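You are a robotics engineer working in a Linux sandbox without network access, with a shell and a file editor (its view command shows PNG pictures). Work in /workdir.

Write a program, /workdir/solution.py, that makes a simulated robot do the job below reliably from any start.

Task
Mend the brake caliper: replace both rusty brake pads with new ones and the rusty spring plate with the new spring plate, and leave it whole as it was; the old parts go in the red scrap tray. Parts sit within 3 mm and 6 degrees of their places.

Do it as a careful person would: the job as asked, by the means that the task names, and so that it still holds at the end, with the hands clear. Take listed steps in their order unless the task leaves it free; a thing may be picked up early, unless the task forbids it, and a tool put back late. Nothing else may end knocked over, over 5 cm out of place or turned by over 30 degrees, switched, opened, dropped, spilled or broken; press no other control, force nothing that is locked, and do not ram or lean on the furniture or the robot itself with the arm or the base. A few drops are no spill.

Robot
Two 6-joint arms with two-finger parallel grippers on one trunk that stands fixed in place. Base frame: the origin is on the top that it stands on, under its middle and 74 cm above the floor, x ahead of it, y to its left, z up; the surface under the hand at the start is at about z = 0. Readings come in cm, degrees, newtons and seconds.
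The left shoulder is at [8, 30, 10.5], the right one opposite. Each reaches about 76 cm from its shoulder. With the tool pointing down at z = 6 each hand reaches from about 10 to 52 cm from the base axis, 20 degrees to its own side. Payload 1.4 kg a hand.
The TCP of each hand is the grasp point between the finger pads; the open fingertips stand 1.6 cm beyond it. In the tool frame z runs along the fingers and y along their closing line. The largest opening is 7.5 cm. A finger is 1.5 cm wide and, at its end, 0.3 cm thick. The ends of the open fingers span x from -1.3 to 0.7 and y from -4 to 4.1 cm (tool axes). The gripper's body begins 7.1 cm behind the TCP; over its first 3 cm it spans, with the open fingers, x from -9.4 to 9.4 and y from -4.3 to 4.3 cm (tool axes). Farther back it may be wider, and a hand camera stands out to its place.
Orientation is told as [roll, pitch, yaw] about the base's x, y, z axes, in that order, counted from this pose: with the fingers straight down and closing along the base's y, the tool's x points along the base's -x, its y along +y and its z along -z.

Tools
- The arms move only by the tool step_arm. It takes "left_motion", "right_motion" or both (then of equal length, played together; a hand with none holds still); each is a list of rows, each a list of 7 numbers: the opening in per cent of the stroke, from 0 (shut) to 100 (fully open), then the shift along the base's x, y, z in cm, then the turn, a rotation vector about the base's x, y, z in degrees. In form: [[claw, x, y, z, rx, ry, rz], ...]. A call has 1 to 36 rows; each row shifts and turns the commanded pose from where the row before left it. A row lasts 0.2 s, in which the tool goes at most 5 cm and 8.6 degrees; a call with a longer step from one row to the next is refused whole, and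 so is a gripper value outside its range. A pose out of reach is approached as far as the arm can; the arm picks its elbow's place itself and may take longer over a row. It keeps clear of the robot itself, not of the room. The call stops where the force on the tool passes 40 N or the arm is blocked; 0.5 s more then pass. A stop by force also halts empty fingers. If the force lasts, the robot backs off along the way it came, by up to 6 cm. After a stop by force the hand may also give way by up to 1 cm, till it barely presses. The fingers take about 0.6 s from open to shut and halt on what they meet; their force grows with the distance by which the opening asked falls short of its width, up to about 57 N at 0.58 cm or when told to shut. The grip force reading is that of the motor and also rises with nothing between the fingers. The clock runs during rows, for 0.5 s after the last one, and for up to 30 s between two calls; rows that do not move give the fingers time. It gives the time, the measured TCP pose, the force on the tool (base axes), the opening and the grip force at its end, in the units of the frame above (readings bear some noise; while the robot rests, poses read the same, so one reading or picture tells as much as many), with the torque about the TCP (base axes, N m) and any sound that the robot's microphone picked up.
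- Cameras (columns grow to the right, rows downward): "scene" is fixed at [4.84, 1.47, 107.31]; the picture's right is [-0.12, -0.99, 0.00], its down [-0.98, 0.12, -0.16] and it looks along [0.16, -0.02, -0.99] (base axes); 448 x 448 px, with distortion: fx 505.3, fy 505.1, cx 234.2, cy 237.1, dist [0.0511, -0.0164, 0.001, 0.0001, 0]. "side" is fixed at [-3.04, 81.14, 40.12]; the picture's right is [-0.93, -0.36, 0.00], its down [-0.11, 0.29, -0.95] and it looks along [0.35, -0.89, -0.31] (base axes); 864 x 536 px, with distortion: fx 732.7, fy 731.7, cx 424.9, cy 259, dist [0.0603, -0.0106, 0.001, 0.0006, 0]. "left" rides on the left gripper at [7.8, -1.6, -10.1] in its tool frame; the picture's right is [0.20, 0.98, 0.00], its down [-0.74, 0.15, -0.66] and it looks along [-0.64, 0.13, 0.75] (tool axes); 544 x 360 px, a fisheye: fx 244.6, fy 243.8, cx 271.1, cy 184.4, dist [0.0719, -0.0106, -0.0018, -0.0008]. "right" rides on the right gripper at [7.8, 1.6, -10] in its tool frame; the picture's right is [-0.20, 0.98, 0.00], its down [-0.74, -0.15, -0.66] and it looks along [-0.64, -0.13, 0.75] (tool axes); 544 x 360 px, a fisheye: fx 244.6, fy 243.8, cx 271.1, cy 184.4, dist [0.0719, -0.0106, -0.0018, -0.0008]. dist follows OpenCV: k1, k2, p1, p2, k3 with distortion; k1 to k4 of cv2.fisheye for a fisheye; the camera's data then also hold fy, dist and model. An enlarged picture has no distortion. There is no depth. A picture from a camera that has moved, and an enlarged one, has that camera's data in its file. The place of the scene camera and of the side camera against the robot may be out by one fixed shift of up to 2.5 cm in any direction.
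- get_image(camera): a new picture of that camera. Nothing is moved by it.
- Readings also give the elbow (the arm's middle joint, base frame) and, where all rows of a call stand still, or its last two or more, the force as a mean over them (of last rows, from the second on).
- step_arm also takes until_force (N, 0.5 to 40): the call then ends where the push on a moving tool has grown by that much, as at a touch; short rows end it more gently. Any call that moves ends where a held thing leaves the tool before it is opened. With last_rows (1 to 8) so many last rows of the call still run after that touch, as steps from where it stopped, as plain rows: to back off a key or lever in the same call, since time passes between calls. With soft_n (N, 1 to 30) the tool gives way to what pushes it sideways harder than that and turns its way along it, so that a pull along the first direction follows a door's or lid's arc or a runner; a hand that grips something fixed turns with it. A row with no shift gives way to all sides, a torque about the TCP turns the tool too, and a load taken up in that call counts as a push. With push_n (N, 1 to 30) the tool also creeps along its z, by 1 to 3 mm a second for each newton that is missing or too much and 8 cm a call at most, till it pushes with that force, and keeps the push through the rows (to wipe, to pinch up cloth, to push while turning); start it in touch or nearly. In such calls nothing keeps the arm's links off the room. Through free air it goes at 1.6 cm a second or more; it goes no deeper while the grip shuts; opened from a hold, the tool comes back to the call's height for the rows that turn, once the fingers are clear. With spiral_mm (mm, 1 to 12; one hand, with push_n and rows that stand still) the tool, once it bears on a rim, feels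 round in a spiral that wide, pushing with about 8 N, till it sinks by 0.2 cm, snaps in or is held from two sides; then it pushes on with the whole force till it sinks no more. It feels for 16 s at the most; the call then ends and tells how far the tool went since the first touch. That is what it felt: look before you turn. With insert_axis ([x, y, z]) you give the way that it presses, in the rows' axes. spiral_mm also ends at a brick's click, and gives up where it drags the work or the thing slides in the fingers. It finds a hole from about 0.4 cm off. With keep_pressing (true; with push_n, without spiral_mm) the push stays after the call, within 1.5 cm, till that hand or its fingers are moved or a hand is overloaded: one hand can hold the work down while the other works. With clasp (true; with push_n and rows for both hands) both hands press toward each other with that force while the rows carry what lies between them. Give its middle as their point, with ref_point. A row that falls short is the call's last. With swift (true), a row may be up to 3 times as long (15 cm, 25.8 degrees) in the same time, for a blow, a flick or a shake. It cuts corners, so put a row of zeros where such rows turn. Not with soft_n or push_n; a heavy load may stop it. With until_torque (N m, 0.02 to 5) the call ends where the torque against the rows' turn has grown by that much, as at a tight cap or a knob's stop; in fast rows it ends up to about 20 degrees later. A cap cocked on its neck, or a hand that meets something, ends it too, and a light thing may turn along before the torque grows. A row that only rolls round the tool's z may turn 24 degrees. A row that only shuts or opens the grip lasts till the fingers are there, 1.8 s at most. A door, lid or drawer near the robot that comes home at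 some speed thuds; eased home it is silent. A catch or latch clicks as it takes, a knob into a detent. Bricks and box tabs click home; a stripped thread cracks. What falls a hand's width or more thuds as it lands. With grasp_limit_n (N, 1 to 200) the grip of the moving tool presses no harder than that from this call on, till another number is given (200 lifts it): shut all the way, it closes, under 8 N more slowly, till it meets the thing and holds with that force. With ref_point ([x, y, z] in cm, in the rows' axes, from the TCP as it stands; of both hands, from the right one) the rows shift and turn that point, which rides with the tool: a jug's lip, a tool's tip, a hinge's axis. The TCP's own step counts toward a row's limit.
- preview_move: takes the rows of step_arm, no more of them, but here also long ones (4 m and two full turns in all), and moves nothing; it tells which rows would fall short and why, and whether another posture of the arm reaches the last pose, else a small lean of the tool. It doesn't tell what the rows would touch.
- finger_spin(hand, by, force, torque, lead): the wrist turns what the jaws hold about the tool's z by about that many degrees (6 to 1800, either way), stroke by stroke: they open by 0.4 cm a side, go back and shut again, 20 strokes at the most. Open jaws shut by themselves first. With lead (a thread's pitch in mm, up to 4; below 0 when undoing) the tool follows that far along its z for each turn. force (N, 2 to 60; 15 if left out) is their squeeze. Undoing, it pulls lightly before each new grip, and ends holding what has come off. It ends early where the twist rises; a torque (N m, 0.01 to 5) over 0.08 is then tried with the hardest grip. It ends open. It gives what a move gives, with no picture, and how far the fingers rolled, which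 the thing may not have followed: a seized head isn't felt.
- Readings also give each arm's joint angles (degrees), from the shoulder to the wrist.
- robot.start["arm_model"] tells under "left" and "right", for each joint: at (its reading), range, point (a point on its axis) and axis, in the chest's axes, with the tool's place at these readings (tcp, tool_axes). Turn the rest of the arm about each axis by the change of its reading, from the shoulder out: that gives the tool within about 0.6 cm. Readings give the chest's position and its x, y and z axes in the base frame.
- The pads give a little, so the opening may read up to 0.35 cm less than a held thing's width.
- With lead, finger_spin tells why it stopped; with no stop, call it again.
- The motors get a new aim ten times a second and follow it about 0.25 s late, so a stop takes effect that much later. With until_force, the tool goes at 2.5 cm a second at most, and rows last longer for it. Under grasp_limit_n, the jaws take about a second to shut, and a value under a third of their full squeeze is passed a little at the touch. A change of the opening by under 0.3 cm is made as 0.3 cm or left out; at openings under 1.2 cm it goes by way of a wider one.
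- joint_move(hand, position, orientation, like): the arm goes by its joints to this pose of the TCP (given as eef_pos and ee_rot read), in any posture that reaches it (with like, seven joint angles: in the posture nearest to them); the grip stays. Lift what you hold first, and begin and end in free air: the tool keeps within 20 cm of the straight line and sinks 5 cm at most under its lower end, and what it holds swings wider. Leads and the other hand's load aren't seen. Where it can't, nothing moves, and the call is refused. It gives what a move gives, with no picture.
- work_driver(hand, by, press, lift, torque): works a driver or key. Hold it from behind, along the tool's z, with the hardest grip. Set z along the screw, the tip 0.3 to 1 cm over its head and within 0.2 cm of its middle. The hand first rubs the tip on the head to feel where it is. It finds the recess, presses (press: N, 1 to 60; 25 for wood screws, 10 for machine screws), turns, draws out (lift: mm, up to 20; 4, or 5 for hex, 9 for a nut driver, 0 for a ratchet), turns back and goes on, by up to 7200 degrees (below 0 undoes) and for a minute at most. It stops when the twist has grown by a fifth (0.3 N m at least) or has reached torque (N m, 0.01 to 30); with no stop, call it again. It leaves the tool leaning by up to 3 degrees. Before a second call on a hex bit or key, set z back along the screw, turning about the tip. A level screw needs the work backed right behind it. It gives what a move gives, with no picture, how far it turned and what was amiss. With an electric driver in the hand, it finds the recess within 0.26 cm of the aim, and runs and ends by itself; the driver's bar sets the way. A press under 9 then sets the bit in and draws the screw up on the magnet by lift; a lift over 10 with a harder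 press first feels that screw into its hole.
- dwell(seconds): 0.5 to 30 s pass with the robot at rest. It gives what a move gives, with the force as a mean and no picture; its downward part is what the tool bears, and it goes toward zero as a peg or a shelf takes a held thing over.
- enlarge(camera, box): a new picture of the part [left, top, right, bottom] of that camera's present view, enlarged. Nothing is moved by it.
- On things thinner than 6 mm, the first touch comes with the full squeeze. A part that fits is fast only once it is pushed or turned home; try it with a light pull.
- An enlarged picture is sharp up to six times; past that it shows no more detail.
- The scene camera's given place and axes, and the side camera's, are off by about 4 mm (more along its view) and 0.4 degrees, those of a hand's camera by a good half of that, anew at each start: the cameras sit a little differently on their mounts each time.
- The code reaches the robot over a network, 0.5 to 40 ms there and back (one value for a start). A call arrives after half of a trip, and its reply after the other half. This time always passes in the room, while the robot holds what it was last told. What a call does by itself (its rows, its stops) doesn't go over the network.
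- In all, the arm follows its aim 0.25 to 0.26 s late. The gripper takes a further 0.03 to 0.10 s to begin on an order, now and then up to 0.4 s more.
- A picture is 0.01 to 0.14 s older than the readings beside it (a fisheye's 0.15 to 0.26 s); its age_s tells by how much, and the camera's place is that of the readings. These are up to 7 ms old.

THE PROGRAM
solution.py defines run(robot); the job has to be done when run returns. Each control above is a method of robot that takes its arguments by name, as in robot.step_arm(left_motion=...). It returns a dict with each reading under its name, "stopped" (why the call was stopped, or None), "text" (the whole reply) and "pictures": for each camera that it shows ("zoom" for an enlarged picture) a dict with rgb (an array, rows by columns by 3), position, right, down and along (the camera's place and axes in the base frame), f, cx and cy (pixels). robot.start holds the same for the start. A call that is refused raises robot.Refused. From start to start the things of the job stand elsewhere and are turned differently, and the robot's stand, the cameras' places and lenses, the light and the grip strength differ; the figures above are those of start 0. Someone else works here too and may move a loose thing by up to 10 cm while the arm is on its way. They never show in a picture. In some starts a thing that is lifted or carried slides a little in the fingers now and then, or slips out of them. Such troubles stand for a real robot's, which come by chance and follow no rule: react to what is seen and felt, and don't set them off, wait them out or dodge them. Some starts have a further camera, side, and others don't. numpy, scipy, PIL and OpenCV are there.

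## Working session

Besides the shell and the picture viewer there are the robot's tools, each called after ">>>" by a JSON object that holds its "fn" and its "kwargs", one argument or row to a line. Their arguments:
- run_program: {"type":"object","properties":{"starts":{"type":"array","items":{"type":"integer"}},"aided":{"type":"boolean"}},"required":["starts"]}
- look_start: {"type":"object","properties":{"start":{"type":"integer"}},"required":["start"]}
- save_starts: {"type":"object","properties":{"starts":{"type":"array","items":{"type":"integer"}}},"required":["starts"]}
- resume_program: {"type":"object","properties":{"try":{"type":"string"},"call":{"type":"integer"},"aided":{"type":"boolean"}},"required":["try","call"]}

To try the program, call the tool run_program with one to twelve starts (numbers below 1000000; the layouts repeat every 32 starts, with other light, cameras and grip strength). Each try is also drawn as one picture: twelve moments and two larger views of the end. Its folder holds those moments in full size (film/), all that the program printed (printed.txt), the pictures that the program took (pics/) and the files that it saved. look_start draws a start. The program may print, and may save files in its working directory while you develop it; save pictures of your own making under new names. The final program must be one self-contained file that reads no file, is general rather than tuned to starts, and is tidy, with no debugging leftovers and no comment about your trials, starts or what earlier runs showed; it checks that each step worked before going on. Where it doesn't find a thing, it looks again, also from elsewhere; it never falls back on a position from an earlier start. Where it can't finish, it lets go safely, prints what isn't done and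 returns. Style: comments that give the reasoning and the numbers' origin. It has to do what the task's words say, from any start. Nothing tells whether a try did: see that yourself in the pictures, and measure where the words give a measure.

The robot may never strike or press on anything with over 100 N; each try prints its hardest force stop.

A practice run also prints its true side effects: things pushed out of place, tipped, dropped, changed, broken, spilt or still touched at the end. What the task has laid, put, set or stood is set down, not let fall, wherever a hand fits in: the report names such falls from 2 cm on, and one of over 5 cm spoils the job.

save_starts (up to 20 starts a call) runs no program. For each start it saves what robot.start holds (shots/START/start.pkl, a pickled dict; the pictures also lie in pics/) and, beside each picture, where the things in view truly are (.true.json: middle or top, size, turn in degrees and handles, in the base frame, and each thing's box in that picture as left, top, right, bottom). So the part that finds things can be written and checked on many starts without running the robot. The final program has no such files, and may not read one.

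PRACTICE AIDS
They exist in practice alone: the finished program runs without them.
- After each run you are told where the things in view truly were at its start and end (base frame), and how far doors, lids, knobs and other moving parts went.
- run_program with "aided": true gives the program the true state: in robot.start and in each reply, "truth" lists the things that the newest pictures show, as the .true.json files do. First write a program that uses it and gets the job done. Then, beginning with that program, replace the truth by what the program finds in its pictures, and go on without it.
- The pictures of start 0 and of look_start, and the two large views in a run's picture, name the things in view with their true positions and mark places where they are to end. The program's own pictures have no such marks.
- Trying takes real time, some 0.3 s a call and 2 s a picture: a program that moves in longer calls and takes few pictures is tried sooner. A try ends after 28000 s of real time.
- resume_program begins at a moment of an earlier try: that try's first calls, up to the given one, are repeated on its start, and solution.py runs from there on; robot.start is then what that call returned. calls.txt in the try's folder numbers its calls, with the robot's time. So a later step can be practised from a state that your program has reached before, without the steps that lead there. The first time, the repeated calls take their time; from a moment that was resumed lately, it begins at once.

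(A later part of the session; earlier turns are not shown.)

```bash
cd /workdir && cat src/h_plan.py src/j_hand.py src/k_job.py
```

```text
# ---------------------------------------------------------------------------
# Keeping clear
# ---------------------------------------------------------------------------

class Thing:
    def __init__(self, name, shape, T=None):
        self.name, self.shape, self.T = name, shape, T
        self.points = shape.outline(0.7)

    def middle(self):
        return apply(self.T, self.shape.middle)


FINGER_POINTS = [finger.outline(0.4) for finger in FINGERS]
PALM_POINTS = np.vstack([PALM.outline(1.5), CAMERA.outline(1.5)])


def hand_shapes(T, width):
    """What of the hand can hide things from its camera."""
    return [(FINGERS[0], T @ move(y=width / 2)), (FINGERS[1], T @ move(y=-width / 2)), (PALM, T)]


def rod(a, b, radius):
    """A solid around a line, for the robot's own links."""
    ball = radius * unit([v for v in itertools.product((-1, 0, 1), repeat=3) if any(v)])
    return [(GREY, np.vstack([ball + a, ball + b]))]


def robot_shape(idle):
    """The trunk, which is a foot with a pole on it, and the idle arm."""
    T, joints, _ = idle.real.walk(idle.q)
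    line = [joints[0] * (1, 1, 0), *joints[1:], T[:3, 3]]
    links = sum((rod(a, b, 6) for a, b in zip(line, line[1:])), [])
    return Shape(links + rod((0, 0, 0), (0, 0, 5), 6.5) + rod((0, 0, 0), (0, 0, 100), 3))


def distance(P, radius, obstacles, enough):
    """The least distance of balls at P from the obstacles, counted up to 'enough'."""
    least = enough
    for shape, T in obstacles:
        local = (P - T[:3, 3]) @ T[:3, :3]
        near = np.maximum(shape.low - local, local - shape.high).max(1) - radius < least
        if near.any():
            least = min(least, (shape.distance(local[near]) - radius[near]).min())
    return least


class Planner:
    """Where the working arm may go among the things whose places are known."""

    def __init__(self, arm, things):
        self.arm, self.things, self.fixed = arm, things, []
        self.held, self.grip = None, None  # the thing in the hand, and its pose in the tool's frame

    def obstacles(self, *without):
        known = [t for t in self.things if t.T is not None and t is not self.held and t not in without]
        return [(t.shape, t.T) for t in known] + self.fixed

    def room(self, q, width, obstacles, load=None, enough=3.0):
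        """The least distance of the arm, and of points that it carries, from the obstacles, the bench and itself."""
        T, joints, axes = self.arm.real.walk(q)
        hand = [FINGER_POINTS[0] + (0, width / 2, 0), FINGER_POINTS[1] - (0, width / 2, 0), PALM_POINTS]
        hand = apply(T, np.vstack(hand + ([] if load is None else [load])))
        # The links are 8 cm thick; the wrist's yaw motor stands out along its axis.
        links = np.vstack([np.linspace(joints[1], joints[2], 6)[2:], np.linspace(joints[2], joints[3], 7),
                           joints[4] + 1.5 * axes[4]])
        P, radius = np.vstack([hand, links]), np.r_[np.zeros(len(hand)), np.full(len(links), 4.5)]
        own = np.vstack([np.linspace(joints[1], joints[2], 7), joints[0] - (0, 0, 3), joints[0]])
        itself = cdist(hand[::3], own).min() - 5.0
        return distance(P, radius, obstacles, min(enough, itself, (P[:, 2] - radius).min()))

    def allows(self, poses, width, without=(), load=None, room=0.3, margin=3.0):
        """Whether the arm reaches all these poses, that far from its joints' limits and from the other things."""
        qs = []
        for T in poses:
            q, spare = self.arm.real.solve(T, qs[-1] if qs else None)
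            if spare < margin:
                return False
            qs.append(q)
        obstacles = self.obstacles(*without)
        return all(self.room(q, width, obstacles, load, room) >= room for q in qs)

    def load(self):
        return None if self.held is None else apply(self.grip, self.held.points)

    def bearing(self, p):
        to = np.asarray(p)[:2] - self.arm.real.base[:2]
        return np.degrees(np.arctan2(to[1], to[0]))

    def raised(self, q, height, radius=0.0):
        """Joint angles with the tool at least that high and far out, leaning outward as far as the wrist needs."""
        T = self.arm.real.forward(q)
        heading, out = rot((0, 0, self.bearing(T[:3, 3]))), max(radius - norm(T[:2, 3] - self.arm.real.base[:2]), 0)
        if T[2, 3] >= height and out == 0:
            return q
        for lean in range(0, 50, 7):
            up = pose((*T[:2, 3], max(height, T[2, 3])) + out * heading[:, 0], rot(-lean * heading[:, 1]) @ T[:3, :3])
            solved, margin = self.arm.real.solve(up, q)
            if margin > 3:
                return solved
        return None

    def route(self, goal):
        """Corners of a free way to joint angles 'goal'; it goes up, over and down."""
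        start, width, load, obstacles = self.arm.q, self.arm.opening, self.load(), self.obstacles()
        width = max(width, self.arm.width)
        ends = [self.room(q, width, obstacles, load) for q in (start, goal)]
        low = min(self.arm.real.forward(q)[2, 3] for q in (start, goal))
        far = norm(gap(self.arm.T, self.arm.real.forward(goal))[:2]) > 8
        # Long ways lead over the tallest loose things (9.2 cm), as these may have been moved.
        level = 12 + (2 if load is None else max(2, load[:, 2].max())) if far else low
        best, best_spare = None, -1.5
        for radius, height in itertools.product((0, 22, 28), level + np.array([0, 3, 6, 10, 14])):
            corners = [start, self.raised(start, height, radius), self.raised(goal, height, radius), goal]
            if any(q is None for q in corners):
                continue
            qs = np.vstack([np.linspace(a, b, int(np.abs(b - a).max() / 2.5) + 2) for a, b in zip(corners, corners[1:])])
            P = np.array([self.arm.real.forward(q)[:3, 3] for q in qs])
            # Near its ends a way cannot have more room than the ends have.
            wanted = np.minimum(2.0, np.minimum(*[end + 0.25 * np.linalg.norm(P - p, axis=1) - 0.3
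                                                  for end, p in zip(ends, P[[0, -1]])]))
            room = np.array([self.room(q, width, obstacles, load, 2.0) for q in qs])
            if (room >= wanted - 1e-6).all():
                return corners[1:]
            if (room - wanted).min() > best_spare and (room > np.minimum(wanted - 0.2, 0.3)).all():
                best, best_spare = corners[1:], (room - wanted).min()
        if best is None:
            raise Trouble("no free way was found")
        return best

    def eased(self, T, point, axis=None):
        """Pose T, tipped about a point (and a level axis) no more than the wrist needs to reach it."""
        outward = -rot((0, 0, self.bearing(point)))[:, 1]
        axis = outward if axis is None else axis * np.sign(axis @ outward)
        for angle in range(0, 41, 4):
            tipped = pose(point) @ turn(*angle * axis) @ pose(-point) @ T
            if self.arm.real.solve(tipped)[1] > 4:
                return tipped
        return T

    def go(self, T):
        q, margin = self.arm.real.solve(T)
        if margin < 0.5:
            raise Trouble("a pose is out of reach")
        self.arm.travel(self.route(q), pace=7 if self.held is None else 5)

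    def vantage(self, target, away, spin=0, out=22, aside=0):
        """A free pose that has the target 'away' cm beyond the fingers, where the camera sees it well."""
        for more, less, farther in [(0, 1, 0), (8, 1, 0), (0, 0.7, 2), (16, 0.7, 0), (8, 0.4, 4), (25, 0.4, 4), (-10, 0, 4),
                                    (15, 0, 8), (35, 0, 8)]:
            R = rot((0, 0, self.bearing(target))) @ rot((aside * less, -out - more, 0)) @ rot((0, 0, spin * less)) @ DOWN
            T = pose(target - (away + farther) * R[:, 2], R)
            q, margin = self.arm.real.solve(T)
            if margin > 4 and self.room(q, STROKE, self.obstacles(), self.load()) > 2.5:
                return T
        return None


# ---------------------------------------------------------------------------
# Taking hold and letting go
# ---------------------------------------------------------------------------

TIP = 1.6  # the fingertips stand this far beyond the TCP
WEIGHTS = {PIN: 0.3, OLD_SPRING: 0.4, NEW_SPRING: 0.4, OLD_PAD: 2.5, NEW_PAD: 2.5}  # N, from the arm's sag
UP = np.array([0.0, 0.0, 1.0])


def pin_grasp(lean, depth):
    """The tool in a pin's frame: on the head, with the shaft under the camera and the tips 'depth' past the axis."""
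    return tool((1.4, 0, 0), 0, lean) @ move(z=depth - TIP)


def pad_grasp(yaw, lean):
    """On the faces of a pad's tab, down to the height of the ears."""
    return tool((-PAD_PLATE / 2, 0, PAD_HEIGHT - 2.2), yaw, lean) @ move(z=-TIP)


def spring_grasp(yaw, lean):
    """On the handle. At a lean near 18 degrees the flared fingers have room between the pads' tabs."""
    return tool((0, 0, HANDLE_HEIGHT - 1.5), yaw, lean) @ move(z=-TIP)


def resting(shape, T, level):
    """Pose T, lifted or lowered until the shape touches that level."""
    return move(z=level - apply(T, shape.corners)[:, 2].min()) @ T


def first(options, what):
    for option in options:
        return option
    raise Trouble(f"there is no room to {what}")


class Hand:
    """The working arm, with what it knows of the things around it."""

    def __init__(self, arm, things):
        self.arm, self.things, self.caliper = arm, things, things[0]
        self.plan = Planner(arm, things)

    # -- seeing

    def around(self, thing):
        """All else that may show in a picture of the thing."""
        if self.plan.held:
            self.plan.held.T = self.arm.T @ self.plan.grip
        others = [(t.shape, t.T) for t in self.things if t is not thing and t.T is not None]
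        return others + hand_shapes(self.arm.T, self.arm.width)

    def picture(self, thing, margin=0.0):
        self.around(thing)
        box = block(GREY, *zip(thing.shape.low - margin, thing.shape.high + margin))[0][1]
        return self.arm.picture(apply(thing.T, box if margin else thing.shape.corners))

    def fit(self, pic, thing, slack, prior, guess=None):
        return Fit(pic, thing.shape, thing.T if guess is None else guess, self.around(thing), slack, prior)

    def sight_caliper(self, slack=0.25):
        """Set the arm's calibration right by a look at the caliper."""
        pic = self.picture(self.caliper, slack if slack > 1 else 0)
        fit = self.fit(pic, self.caliper, slack, doubt([slack] * 3 + [3 * slack] * 3, move(z=6)))
        if fit.score < 0.3 or fit.count < 200 or not self.arm.learn(pic, fit, True):
            return False
        change = flat(*self.arm.error[MARK]) @ inv(self.caliper.T)
        for thing in self.things:
            if thing.T is not None:
                thing.T = change @ thing.T
        return True

    def sight(self, thing, slack, turn_slack=8.0):
        """Set right the place of a thing that rests on something; tells whether it is there."""
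        pic = self.picture(thing, slack)
        level = inv(thing.T) @ pose(thing.middle())
        fit = self.fit(pic, thing, slack, doubt([slack, slack, 0.12, 0.4, 0.4, turn_slack], level))
        if fit.score < 0.3:
            return False
        thing.T = fit.T
        return True

    def sight_held(self, turns=(0,)):
        """Set right how the held thing lies in the fingers, between which it can slide and swivel."""
        thing, pinch = self.plan.held, move(z=1.0)
        pic = self.picture(thing, 0.5)
        prior = doubt([0.3, 0.03, 0.3, 0.2, 5, 0.2], inv(self.plan.grip) @ pinch)
        guesses = [self.arm.T @ pinch @ turn(y=angle) @ inv(pinch) @ self.plan.grip for angle in turns]
        fit = max((self.fit(pic, thing, 0.25, prior, guess) for guess in guesses), key=lambda f: f.score)
        if fit.score > 0.3:
            self.plan.grip = inv(self.arm.T) @ fit.T
        return fit.score > 0.3

    # -- holding

    def at(self, T):
        """The tool's pose that has the held thing at T."""
        return T @ inv(self.plan.grip)

    def held_pose(self):
        return self.arm.T @ self.plan.grip

    def close_on(self, thing, grasp, way, thickness):
        """Come in to a grasp from the shift 'way' off it, and shut."""
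        goal = thing.T @ grasp
        self.arm.settle(pose(way) @ goal, 0.12)
        if not self.arm.push(self.arm.T, goal[:3, 3] - self.arm.T[:3, 3], 1.5, 0.4):
            raise Trouble(f"the fingers met something at the {thing.name}")
        self.arm.jaws(0)
        if not thickness - 0.35 < self.arm.width < thickness + 0.15:  # the finger pads give a little
            raise Trouble(f"the fingers missed the {thing.name}")
        # Shutting centres the thing and lays its faces on the fingers; the rest of the miss stays.
        off = gap(np.eye(4), inv(self.arm.T) @ goal) * (1, 0, 1, 0, 1, 0)
        self.plan.held, self.plan.grip = thing, twist(off) @ inv(grasp)
        self.arm.burden = WEIGHTS[thing.shape], apply(self.plan.grip, thing.shape.middle)

    def let_go(self, opening, way):
        """Open and draw back by the shift 'way'."""
        thing = self.plan.held
        thing.T, self.plan.held = self.held_pose(), None
        self.arm.burden = 0.0, np.zeros(3)
        self.arm.jaws(opening)
        end = pose(way) @ self.arm.T
        self.arm.glide(self.plan.eased(end, end[:3, 3]))


# ---------------------------------------------------------------------------
# The job
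# ---------------------------------------------------------------------------

PIN_REST = move(z=HEAD_RADIUS) @ turn(y=-2.8)  # a pin lies on the rim of its head and the end of its shaft


class Job(Hand):
    def __init__(self, arm, things):
        super().__init__(arm, things)

    def calibrate(self):
        views = [(18, 0, 22, 0), (15, -50, 25, 15), (13, -95, 28, 0), (13, -40, 45, -15), (13, 40, 45, 15),
                 (13, 95, 28, 0), (13, 50, 25, -20), (11, 0, 15, 0), (12, 0, 25, 30), (12, 0, 25, -30)]
        good = 0
        for view in views:
            T = self.plan.vantage(apply(self.caliper.T, (0, 0, 5)), *view)
            if T is not None:
                self.plan.go(T)
                good += self.sight_caliper([3, 1.5, 1.5, 1.2, 0.6][min(good, 4)])
        if good < 6:
            raise Trouble("the arm could not be calibrated on the caliper")

    # -- pins

    def pull_pin(self, pin, seat):
        arm, plan = self.arm, self.plan
        lean, roll = first(((lean, roll) for lean in (10, 15, 20) for roll in (0, 10, -10, 20, -20, 30, -30)
                            if plan.allows([self.caliper.T @ seat @ turn(x=roll) @ M @ pin_grasp(lean, 0.9)
                                            for M in (move(), move(0.5, 0, 5), move(11))], 3, [pin], room=0.1, margin=10)),
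                           "reach a pin")
        grasp, arm.opening = pin_grasp(lean, 0.9), 3.0
        pin.T = self.caliper.T @ seat @ turn(x=roll)
        plan.go(pin.T @ move(0.5, 0, 5) @ grasp)
        self.sight_caliper()
        self.close_on(pin, grasp, pin.T[:3, :3] @ (0.2, 0, 2.0), 2 * HEAD_RADIUS)
        start, out = arm.T, self.caliper.T[:3, 0]
        gone, _ = arm.drive(start[:3, :3], (0, 0, 0.7), out, 4.5, 6.0)
        if gone < 3:
            raise Trouble("a pin is stuck")
        arm.glide(pose(10.5 * out) @ start)
        self.sight_held(range(-24, 25, 8))

    def lay_pin(self, pin):
        arm, plan = self.arm, self.plan
        spots = [pose((*arm.real.base[:2], 0)) @ turn(z=bearing) @ move(r) @ PIN_REST
                 for r in (26, 30, 34) for bearing in range(-80, 81, 8)]
        obstacles = plan.obstacles()

        def merit(T):
            P = apply(T, pin.points)
            if P[:, 0].min() < 12:
                return -np.inf
            return distance(P, np.zeros(len(P)), obstacles, 6) - 0.05 * norm(T[:2, 3] - self.caliper.T[:2, 3])

        def reaches(T):
            return plan.allows([move(z=z) @ T @ pin_grasp(lean, 0.5) for lean in (8, 30) for z in (1, 5)], 3, margin=6)

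        spot = first(filter(reaches, sorted(spots, key=merit, reverse=True)), "lay a pin down")
        goal = self.at(spot)
        goal = move(z=max(0.15 - apply(goal, FINGER_POINTS[0])[:, 2].min(), 0.05)) @ goal
        plan.go(move(z=3) @ goal)
        arm.settle(move(z=1) @ goal, 0.15)
        arm.push(move(z=1) @ goal, -UP, 1.0, 0.4)
        self.let_go(2.5, 5 * UP)
        pin.T = spot
        self.sight(pin, 1.5)

    def take_pin(self, pin):
        arm, plan = self.arm, self.plan
        grasp, arm.opening = turn(y=2.8) @ pin_grasp(10, 0.5), 3.0
        plan.go(move(z=4) @ pin.T @ grasp)
        if not self.sight(pin, 1.0):
            raise Trouble("a pin is not where it was")
        self.close_on(pin, grasp, 1.6 * UP, 2 * HEAD_RADIUS)
        arm.glide(move(z=3) @ arm.T)

    def fit_pin(self, pin, seat):
        arm, plan = self.arm, self.plan
        roll = first((roll for roll in (0, 10, -10, 20, -20, 30, -30)
                      if plan.allows([self.at(self.caliper.T @ seat @ turn(x=roll) @ M)
                                      for M in (move(), move(0.5, 0, 5), move(11))], 3, room=0.05, margin=10)),
                     "put a pin in")
        seat = seat @ turn(x=roll)
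        plan.go(self.at(self.caliper.T @ seat @ move(3, 0, 5)))
        self.sight_caliper()
        seat, inward = self.caliper.T @ seat, -self.caliper.T[:3, 0]
        arm.glide(self.at(seat @ move(SHAFT + 2, 0, 3)), self.at(seat @ move(SHAFT + 1.5)))
        for aside, up in [(0, 0), (0, 0.35), (0, -0.35), (0.3, 0), (-0.3, 0), (0, 0.7), (0, -0.7)]:
            start = self.at(seat @ move(SHAFT + 0.7, aside, up))
            arm.settle(start, 0.1, apply(plan.grip, (-SHAFT, 0, 0)))
            if arm.push(start, 2.4 * inward, 0.6, 0.6):
                break
        else:
            raise Trouble("a pin did not find its hole")
        arm.push(self.at(seat @ move(SHAFT - 1.7)), (SHAFT - 1.7) * inward, 0.7, 0.9)
        left = (inv(seat) @ self.held_pose())[0, 3]
        R, point = self.at(seat)[:3, :3], apply(plan.grip, (1.4, 0, 0))
        gone, force = arm.drive(R, point, inward, left + 0.5, 6.0)
        for _ in range(2):
            arm.bear(R, 0.85 * force * inward, point)
        arm.bear(R, 2 * inward, point)
        self.let_go(3.0, seat[:3, :3] @ (0.5, 0, 5))
        pin.T = seat

    # -- the old parts

    def take_old(self, thing, seat, grasps, opening, thickness, lift):
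        arm, plan = self.arm, self.plan
        thing.T = self.caliper.T @ seat
        grasp = first((g for g in grasps if plan.allows([move(z=z) @ thing.T @ g for z in (0, lift)], opening,
                                                        self.things, margin=5)), f"reach the {thing.name}")
        arm.opening = opening
        above = move(z=4.5) @ thing.T @ grasp
        plan.go(plan.eased(above, above[:3, 3]))
        self.sight_caliper()
        self.close_on(thing, grasp, 2.6 * UP, thickness)
        if not arm.push(arm.T, lift * UP, 0.8, 0.7):
            raise Trouble(f"the {thing.name} is stuck")

    def take_old_spring(self, spring):
        grasps = [spring_grasp(yaw, lean) for lean in (18, 22, 14) for yaw in (0, 180)]
        self.take_old(spring, SPRING_SEAT, grasps, 2.8, HANDLE_WIDTH, 2.4)
        out = self.at(self.caliper.T @ SPRING_SEAT @ move(z=5.5))
        self.arm.glide(self.plan.eased(out, apply(self.caliper.T, (0, 0, 12.7)), self.caliper.T[:3, 0]))

    def take_old_pad(self, pad, seat):
        grasps = [pad_grasp(yaw, lean) for lean in (20, 25, 15, 30) for yaw in (90, -90)]
        self.take_old(pad, seat, grasps, 2.4, PAD_PLATE, 7.4)

    def berths(self, thing, tilts, opening, level, obstacles):
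        """Ways to lay the held thing in the tray, the farthest first: (as let go, as it comes to lie)."""
        tray, plan = self.tray, self.plan
        spots = [tray.T @ move(x, y) for x in np.arange(-8, 8.1, 2) for y in np.arange(-9, 9.1, 2)]
        for spot in sorted(spots, key=lambda T: -norm(T[:2, 3] - self.arm.real.base[:2])):
            for yaw in range(0, 360, 15):
                for tilt, lying in tilts:
                    end = turn(z=yaw) @ turn(y=lying)
                    shift = spot @ pose(-apply(end, thing.shape.middle))
                    end = resting(thing.shape, shift @ end, level)
                    P = apply(end, thing.points)
                    if (np.abs(apply(inv(tray.T), P)[:, :2]) > np.subtract(TRAY_INSIDE, 0.7)).any():
                        continue
                    start = resting(thing.shape, end @ turn(y=tilt - lying), level + 0.05)
                    goal = self.at(start)
                    if goal[:2, 2] @ unit(spot[:2, 3] - self.arm.real.base[:2]) < 0.2:
                        continue
                    if distance(P, np.zeros(len(P)), obstacles, 0.5) < 0.5:
                        continue
                    if plan.allows([goal, move(z=4) @ goal], opening, room=0.4, margin=8):
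                        yield start, end

    def scrap(self, thing):
        arm, plan = self.arm, self.plan
        if thing.shape is OLD_PAD:
            tilts, opening = [(s * a, s * 90) for a in (52, 60) for s in (1, -1)], STROKE
        else:
            tilts, opening = [(s * a, 0) for a in (0, 15, 30) for s in (1, -1)][1:], 3.5
        start, end = first(self.berths(thing, tilts, opening, TRAY_FLOOR, plan.obstacles(self.tray)), "lay a part in the tray")
        goal = self.at(start)
        plan.go(move(z=4) @ goal)
        self.sight_held()
        goal = self.at(start)
        arm.settle(move(z=1.5) @ goal, 0.25)
        arm.push(move(z=1.5) @ goal, -1.5 * UP, 0.5, 0.4)
        self.let_go(opening, -3.5 * arm.T[:3, 2] + 1.5 * UP)
        thing.T = end

    # -- the new parts

    def take_new(self, thing, seat, grasps, opening, thickness, lift):
        arm, plan = self.arm, self.plan
        seat = self.caliper.T @ seat
        poses = [thing.T, thing.T @ turn(z=180)] if thing.shape is NEW_SPRING else [thing.T]
        thing.T, grasp = first(((T, g) for g in grasps for T in poses
                                if plan.allows([T @ g, T @ g @ move(z=-5), move(z=3) @ T @ g], opening, [thing])
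                                and plan.allows([move(z=z) @ seat @ g for z in (0, lift)], opening, self.things)),
                               f"reach the {thing.name}")
        arm.opening = opening
        plan.go(thing.T @ grasp @ move(z=-5))
        if not self.sight(thing, 1.0):
            raise Trouble(f"the {thing.name} is not where it was")
        self.close_on(thing, grasp, -2.6 * (thing.T @ grasp)[:3, 2], thickness)
        if not arm.push(arm.T, 3 * UP, 1.0, 0.7):
            raise Trouble(f"the {thing.name} is stuck")

    def take_new_pad(self, pad, seat):
        grasps = [pad_grasp(yaw, lean) for lean in (20, 25, 15, 30, 10) for yaw in (90, -90)]
        self.take_new(pad, seat, grasps, 2.6, PAD_PLATE, 7.2)

    def take_new_spring(self, spring):
        grasps = [spring_grasp(yaw, lean) for lean in (18, 22, 14) for yaw in (0, 180)]
        self.take_new(spring, SPRING_SEAT, grasps, 3.6, HANDLE_WIDTH, 2.4)

    def fit_pad(self, pad, seat):
        arm, plan = self.arm, self.plan
        plan.go(self.at(self.caliper.T @ seat @ move(-0.6, 0, 7.4)))
        self.sight_caliper()
        self.sight_held()
        seat = self.caliper.T @ seat
        start = self.at(seat @ move(-0.6, 0, 7.0))
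        arm.settle(start, 0.1, apply(plan.grip, (0, 0, 0)))
        if not arm.push(start, -2.5 * UP, 0.5, 0.35):
            raise Trouble("a new pad caught on a bridge")
        arm.push(self.at(seat @ move(-0.6, 0, 4.5)), 0.85 * seat[:3, 0], 0.45, 1.0)
        start = self.at(seat @ move(0.25, 0, 4.5))
        if not arm.push(start, -4.6 * UP, 0.6, 0.4):
            raise Trouble("a new pad caught on the disc")
        self.let_go(2.4, 4.5 * UP)
        pad.T = seat

    def fit_spring(self, spring):
        arm, plan = self.arm, self.plan
        way = self.caliper.T[:3, 0]

        def over(x, z, roll):
            T = self.caliper.T @ SPRING_SEAT @ move(x, 0, z)
            return plan.eased(self.at(T @ turn(y=roll)), T[:3, 3], way)

        plan.go(over(0.35, 5.8, -14))
        self.sight_caliper()
        self.sight_held()
        arm.settle(over(0.35, 5.4, -14), 0.1, apply(plan.grip, (0, 0, 0)))
        for x, z, roll in [(0.35, 4.9, -14), (0.35, 4.35, -14), (0, 4.35, -14), (-0.35, 4.35, -14), (-0.35, 3.85, -14),
                           (-0.3, 3.35, -14), (-0.1, 2.8, -7), (0, 2.2, 0), (0, 1.6, 0), (0, 1.1, 0), (0, 0.5, 0), (0, -0.1, 0)]:
            goal = over(x, z, roll)
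            arm.play([arm.angles(goal)])
            if arm.T[2, 3] - goal[2, 3] > 0.35:
                raise Trouble("the new spring plate caught")
        self.let_go(2.8, 5 * UP)
        spring.T = self.caliper.T @ SPRING_SEAT
```

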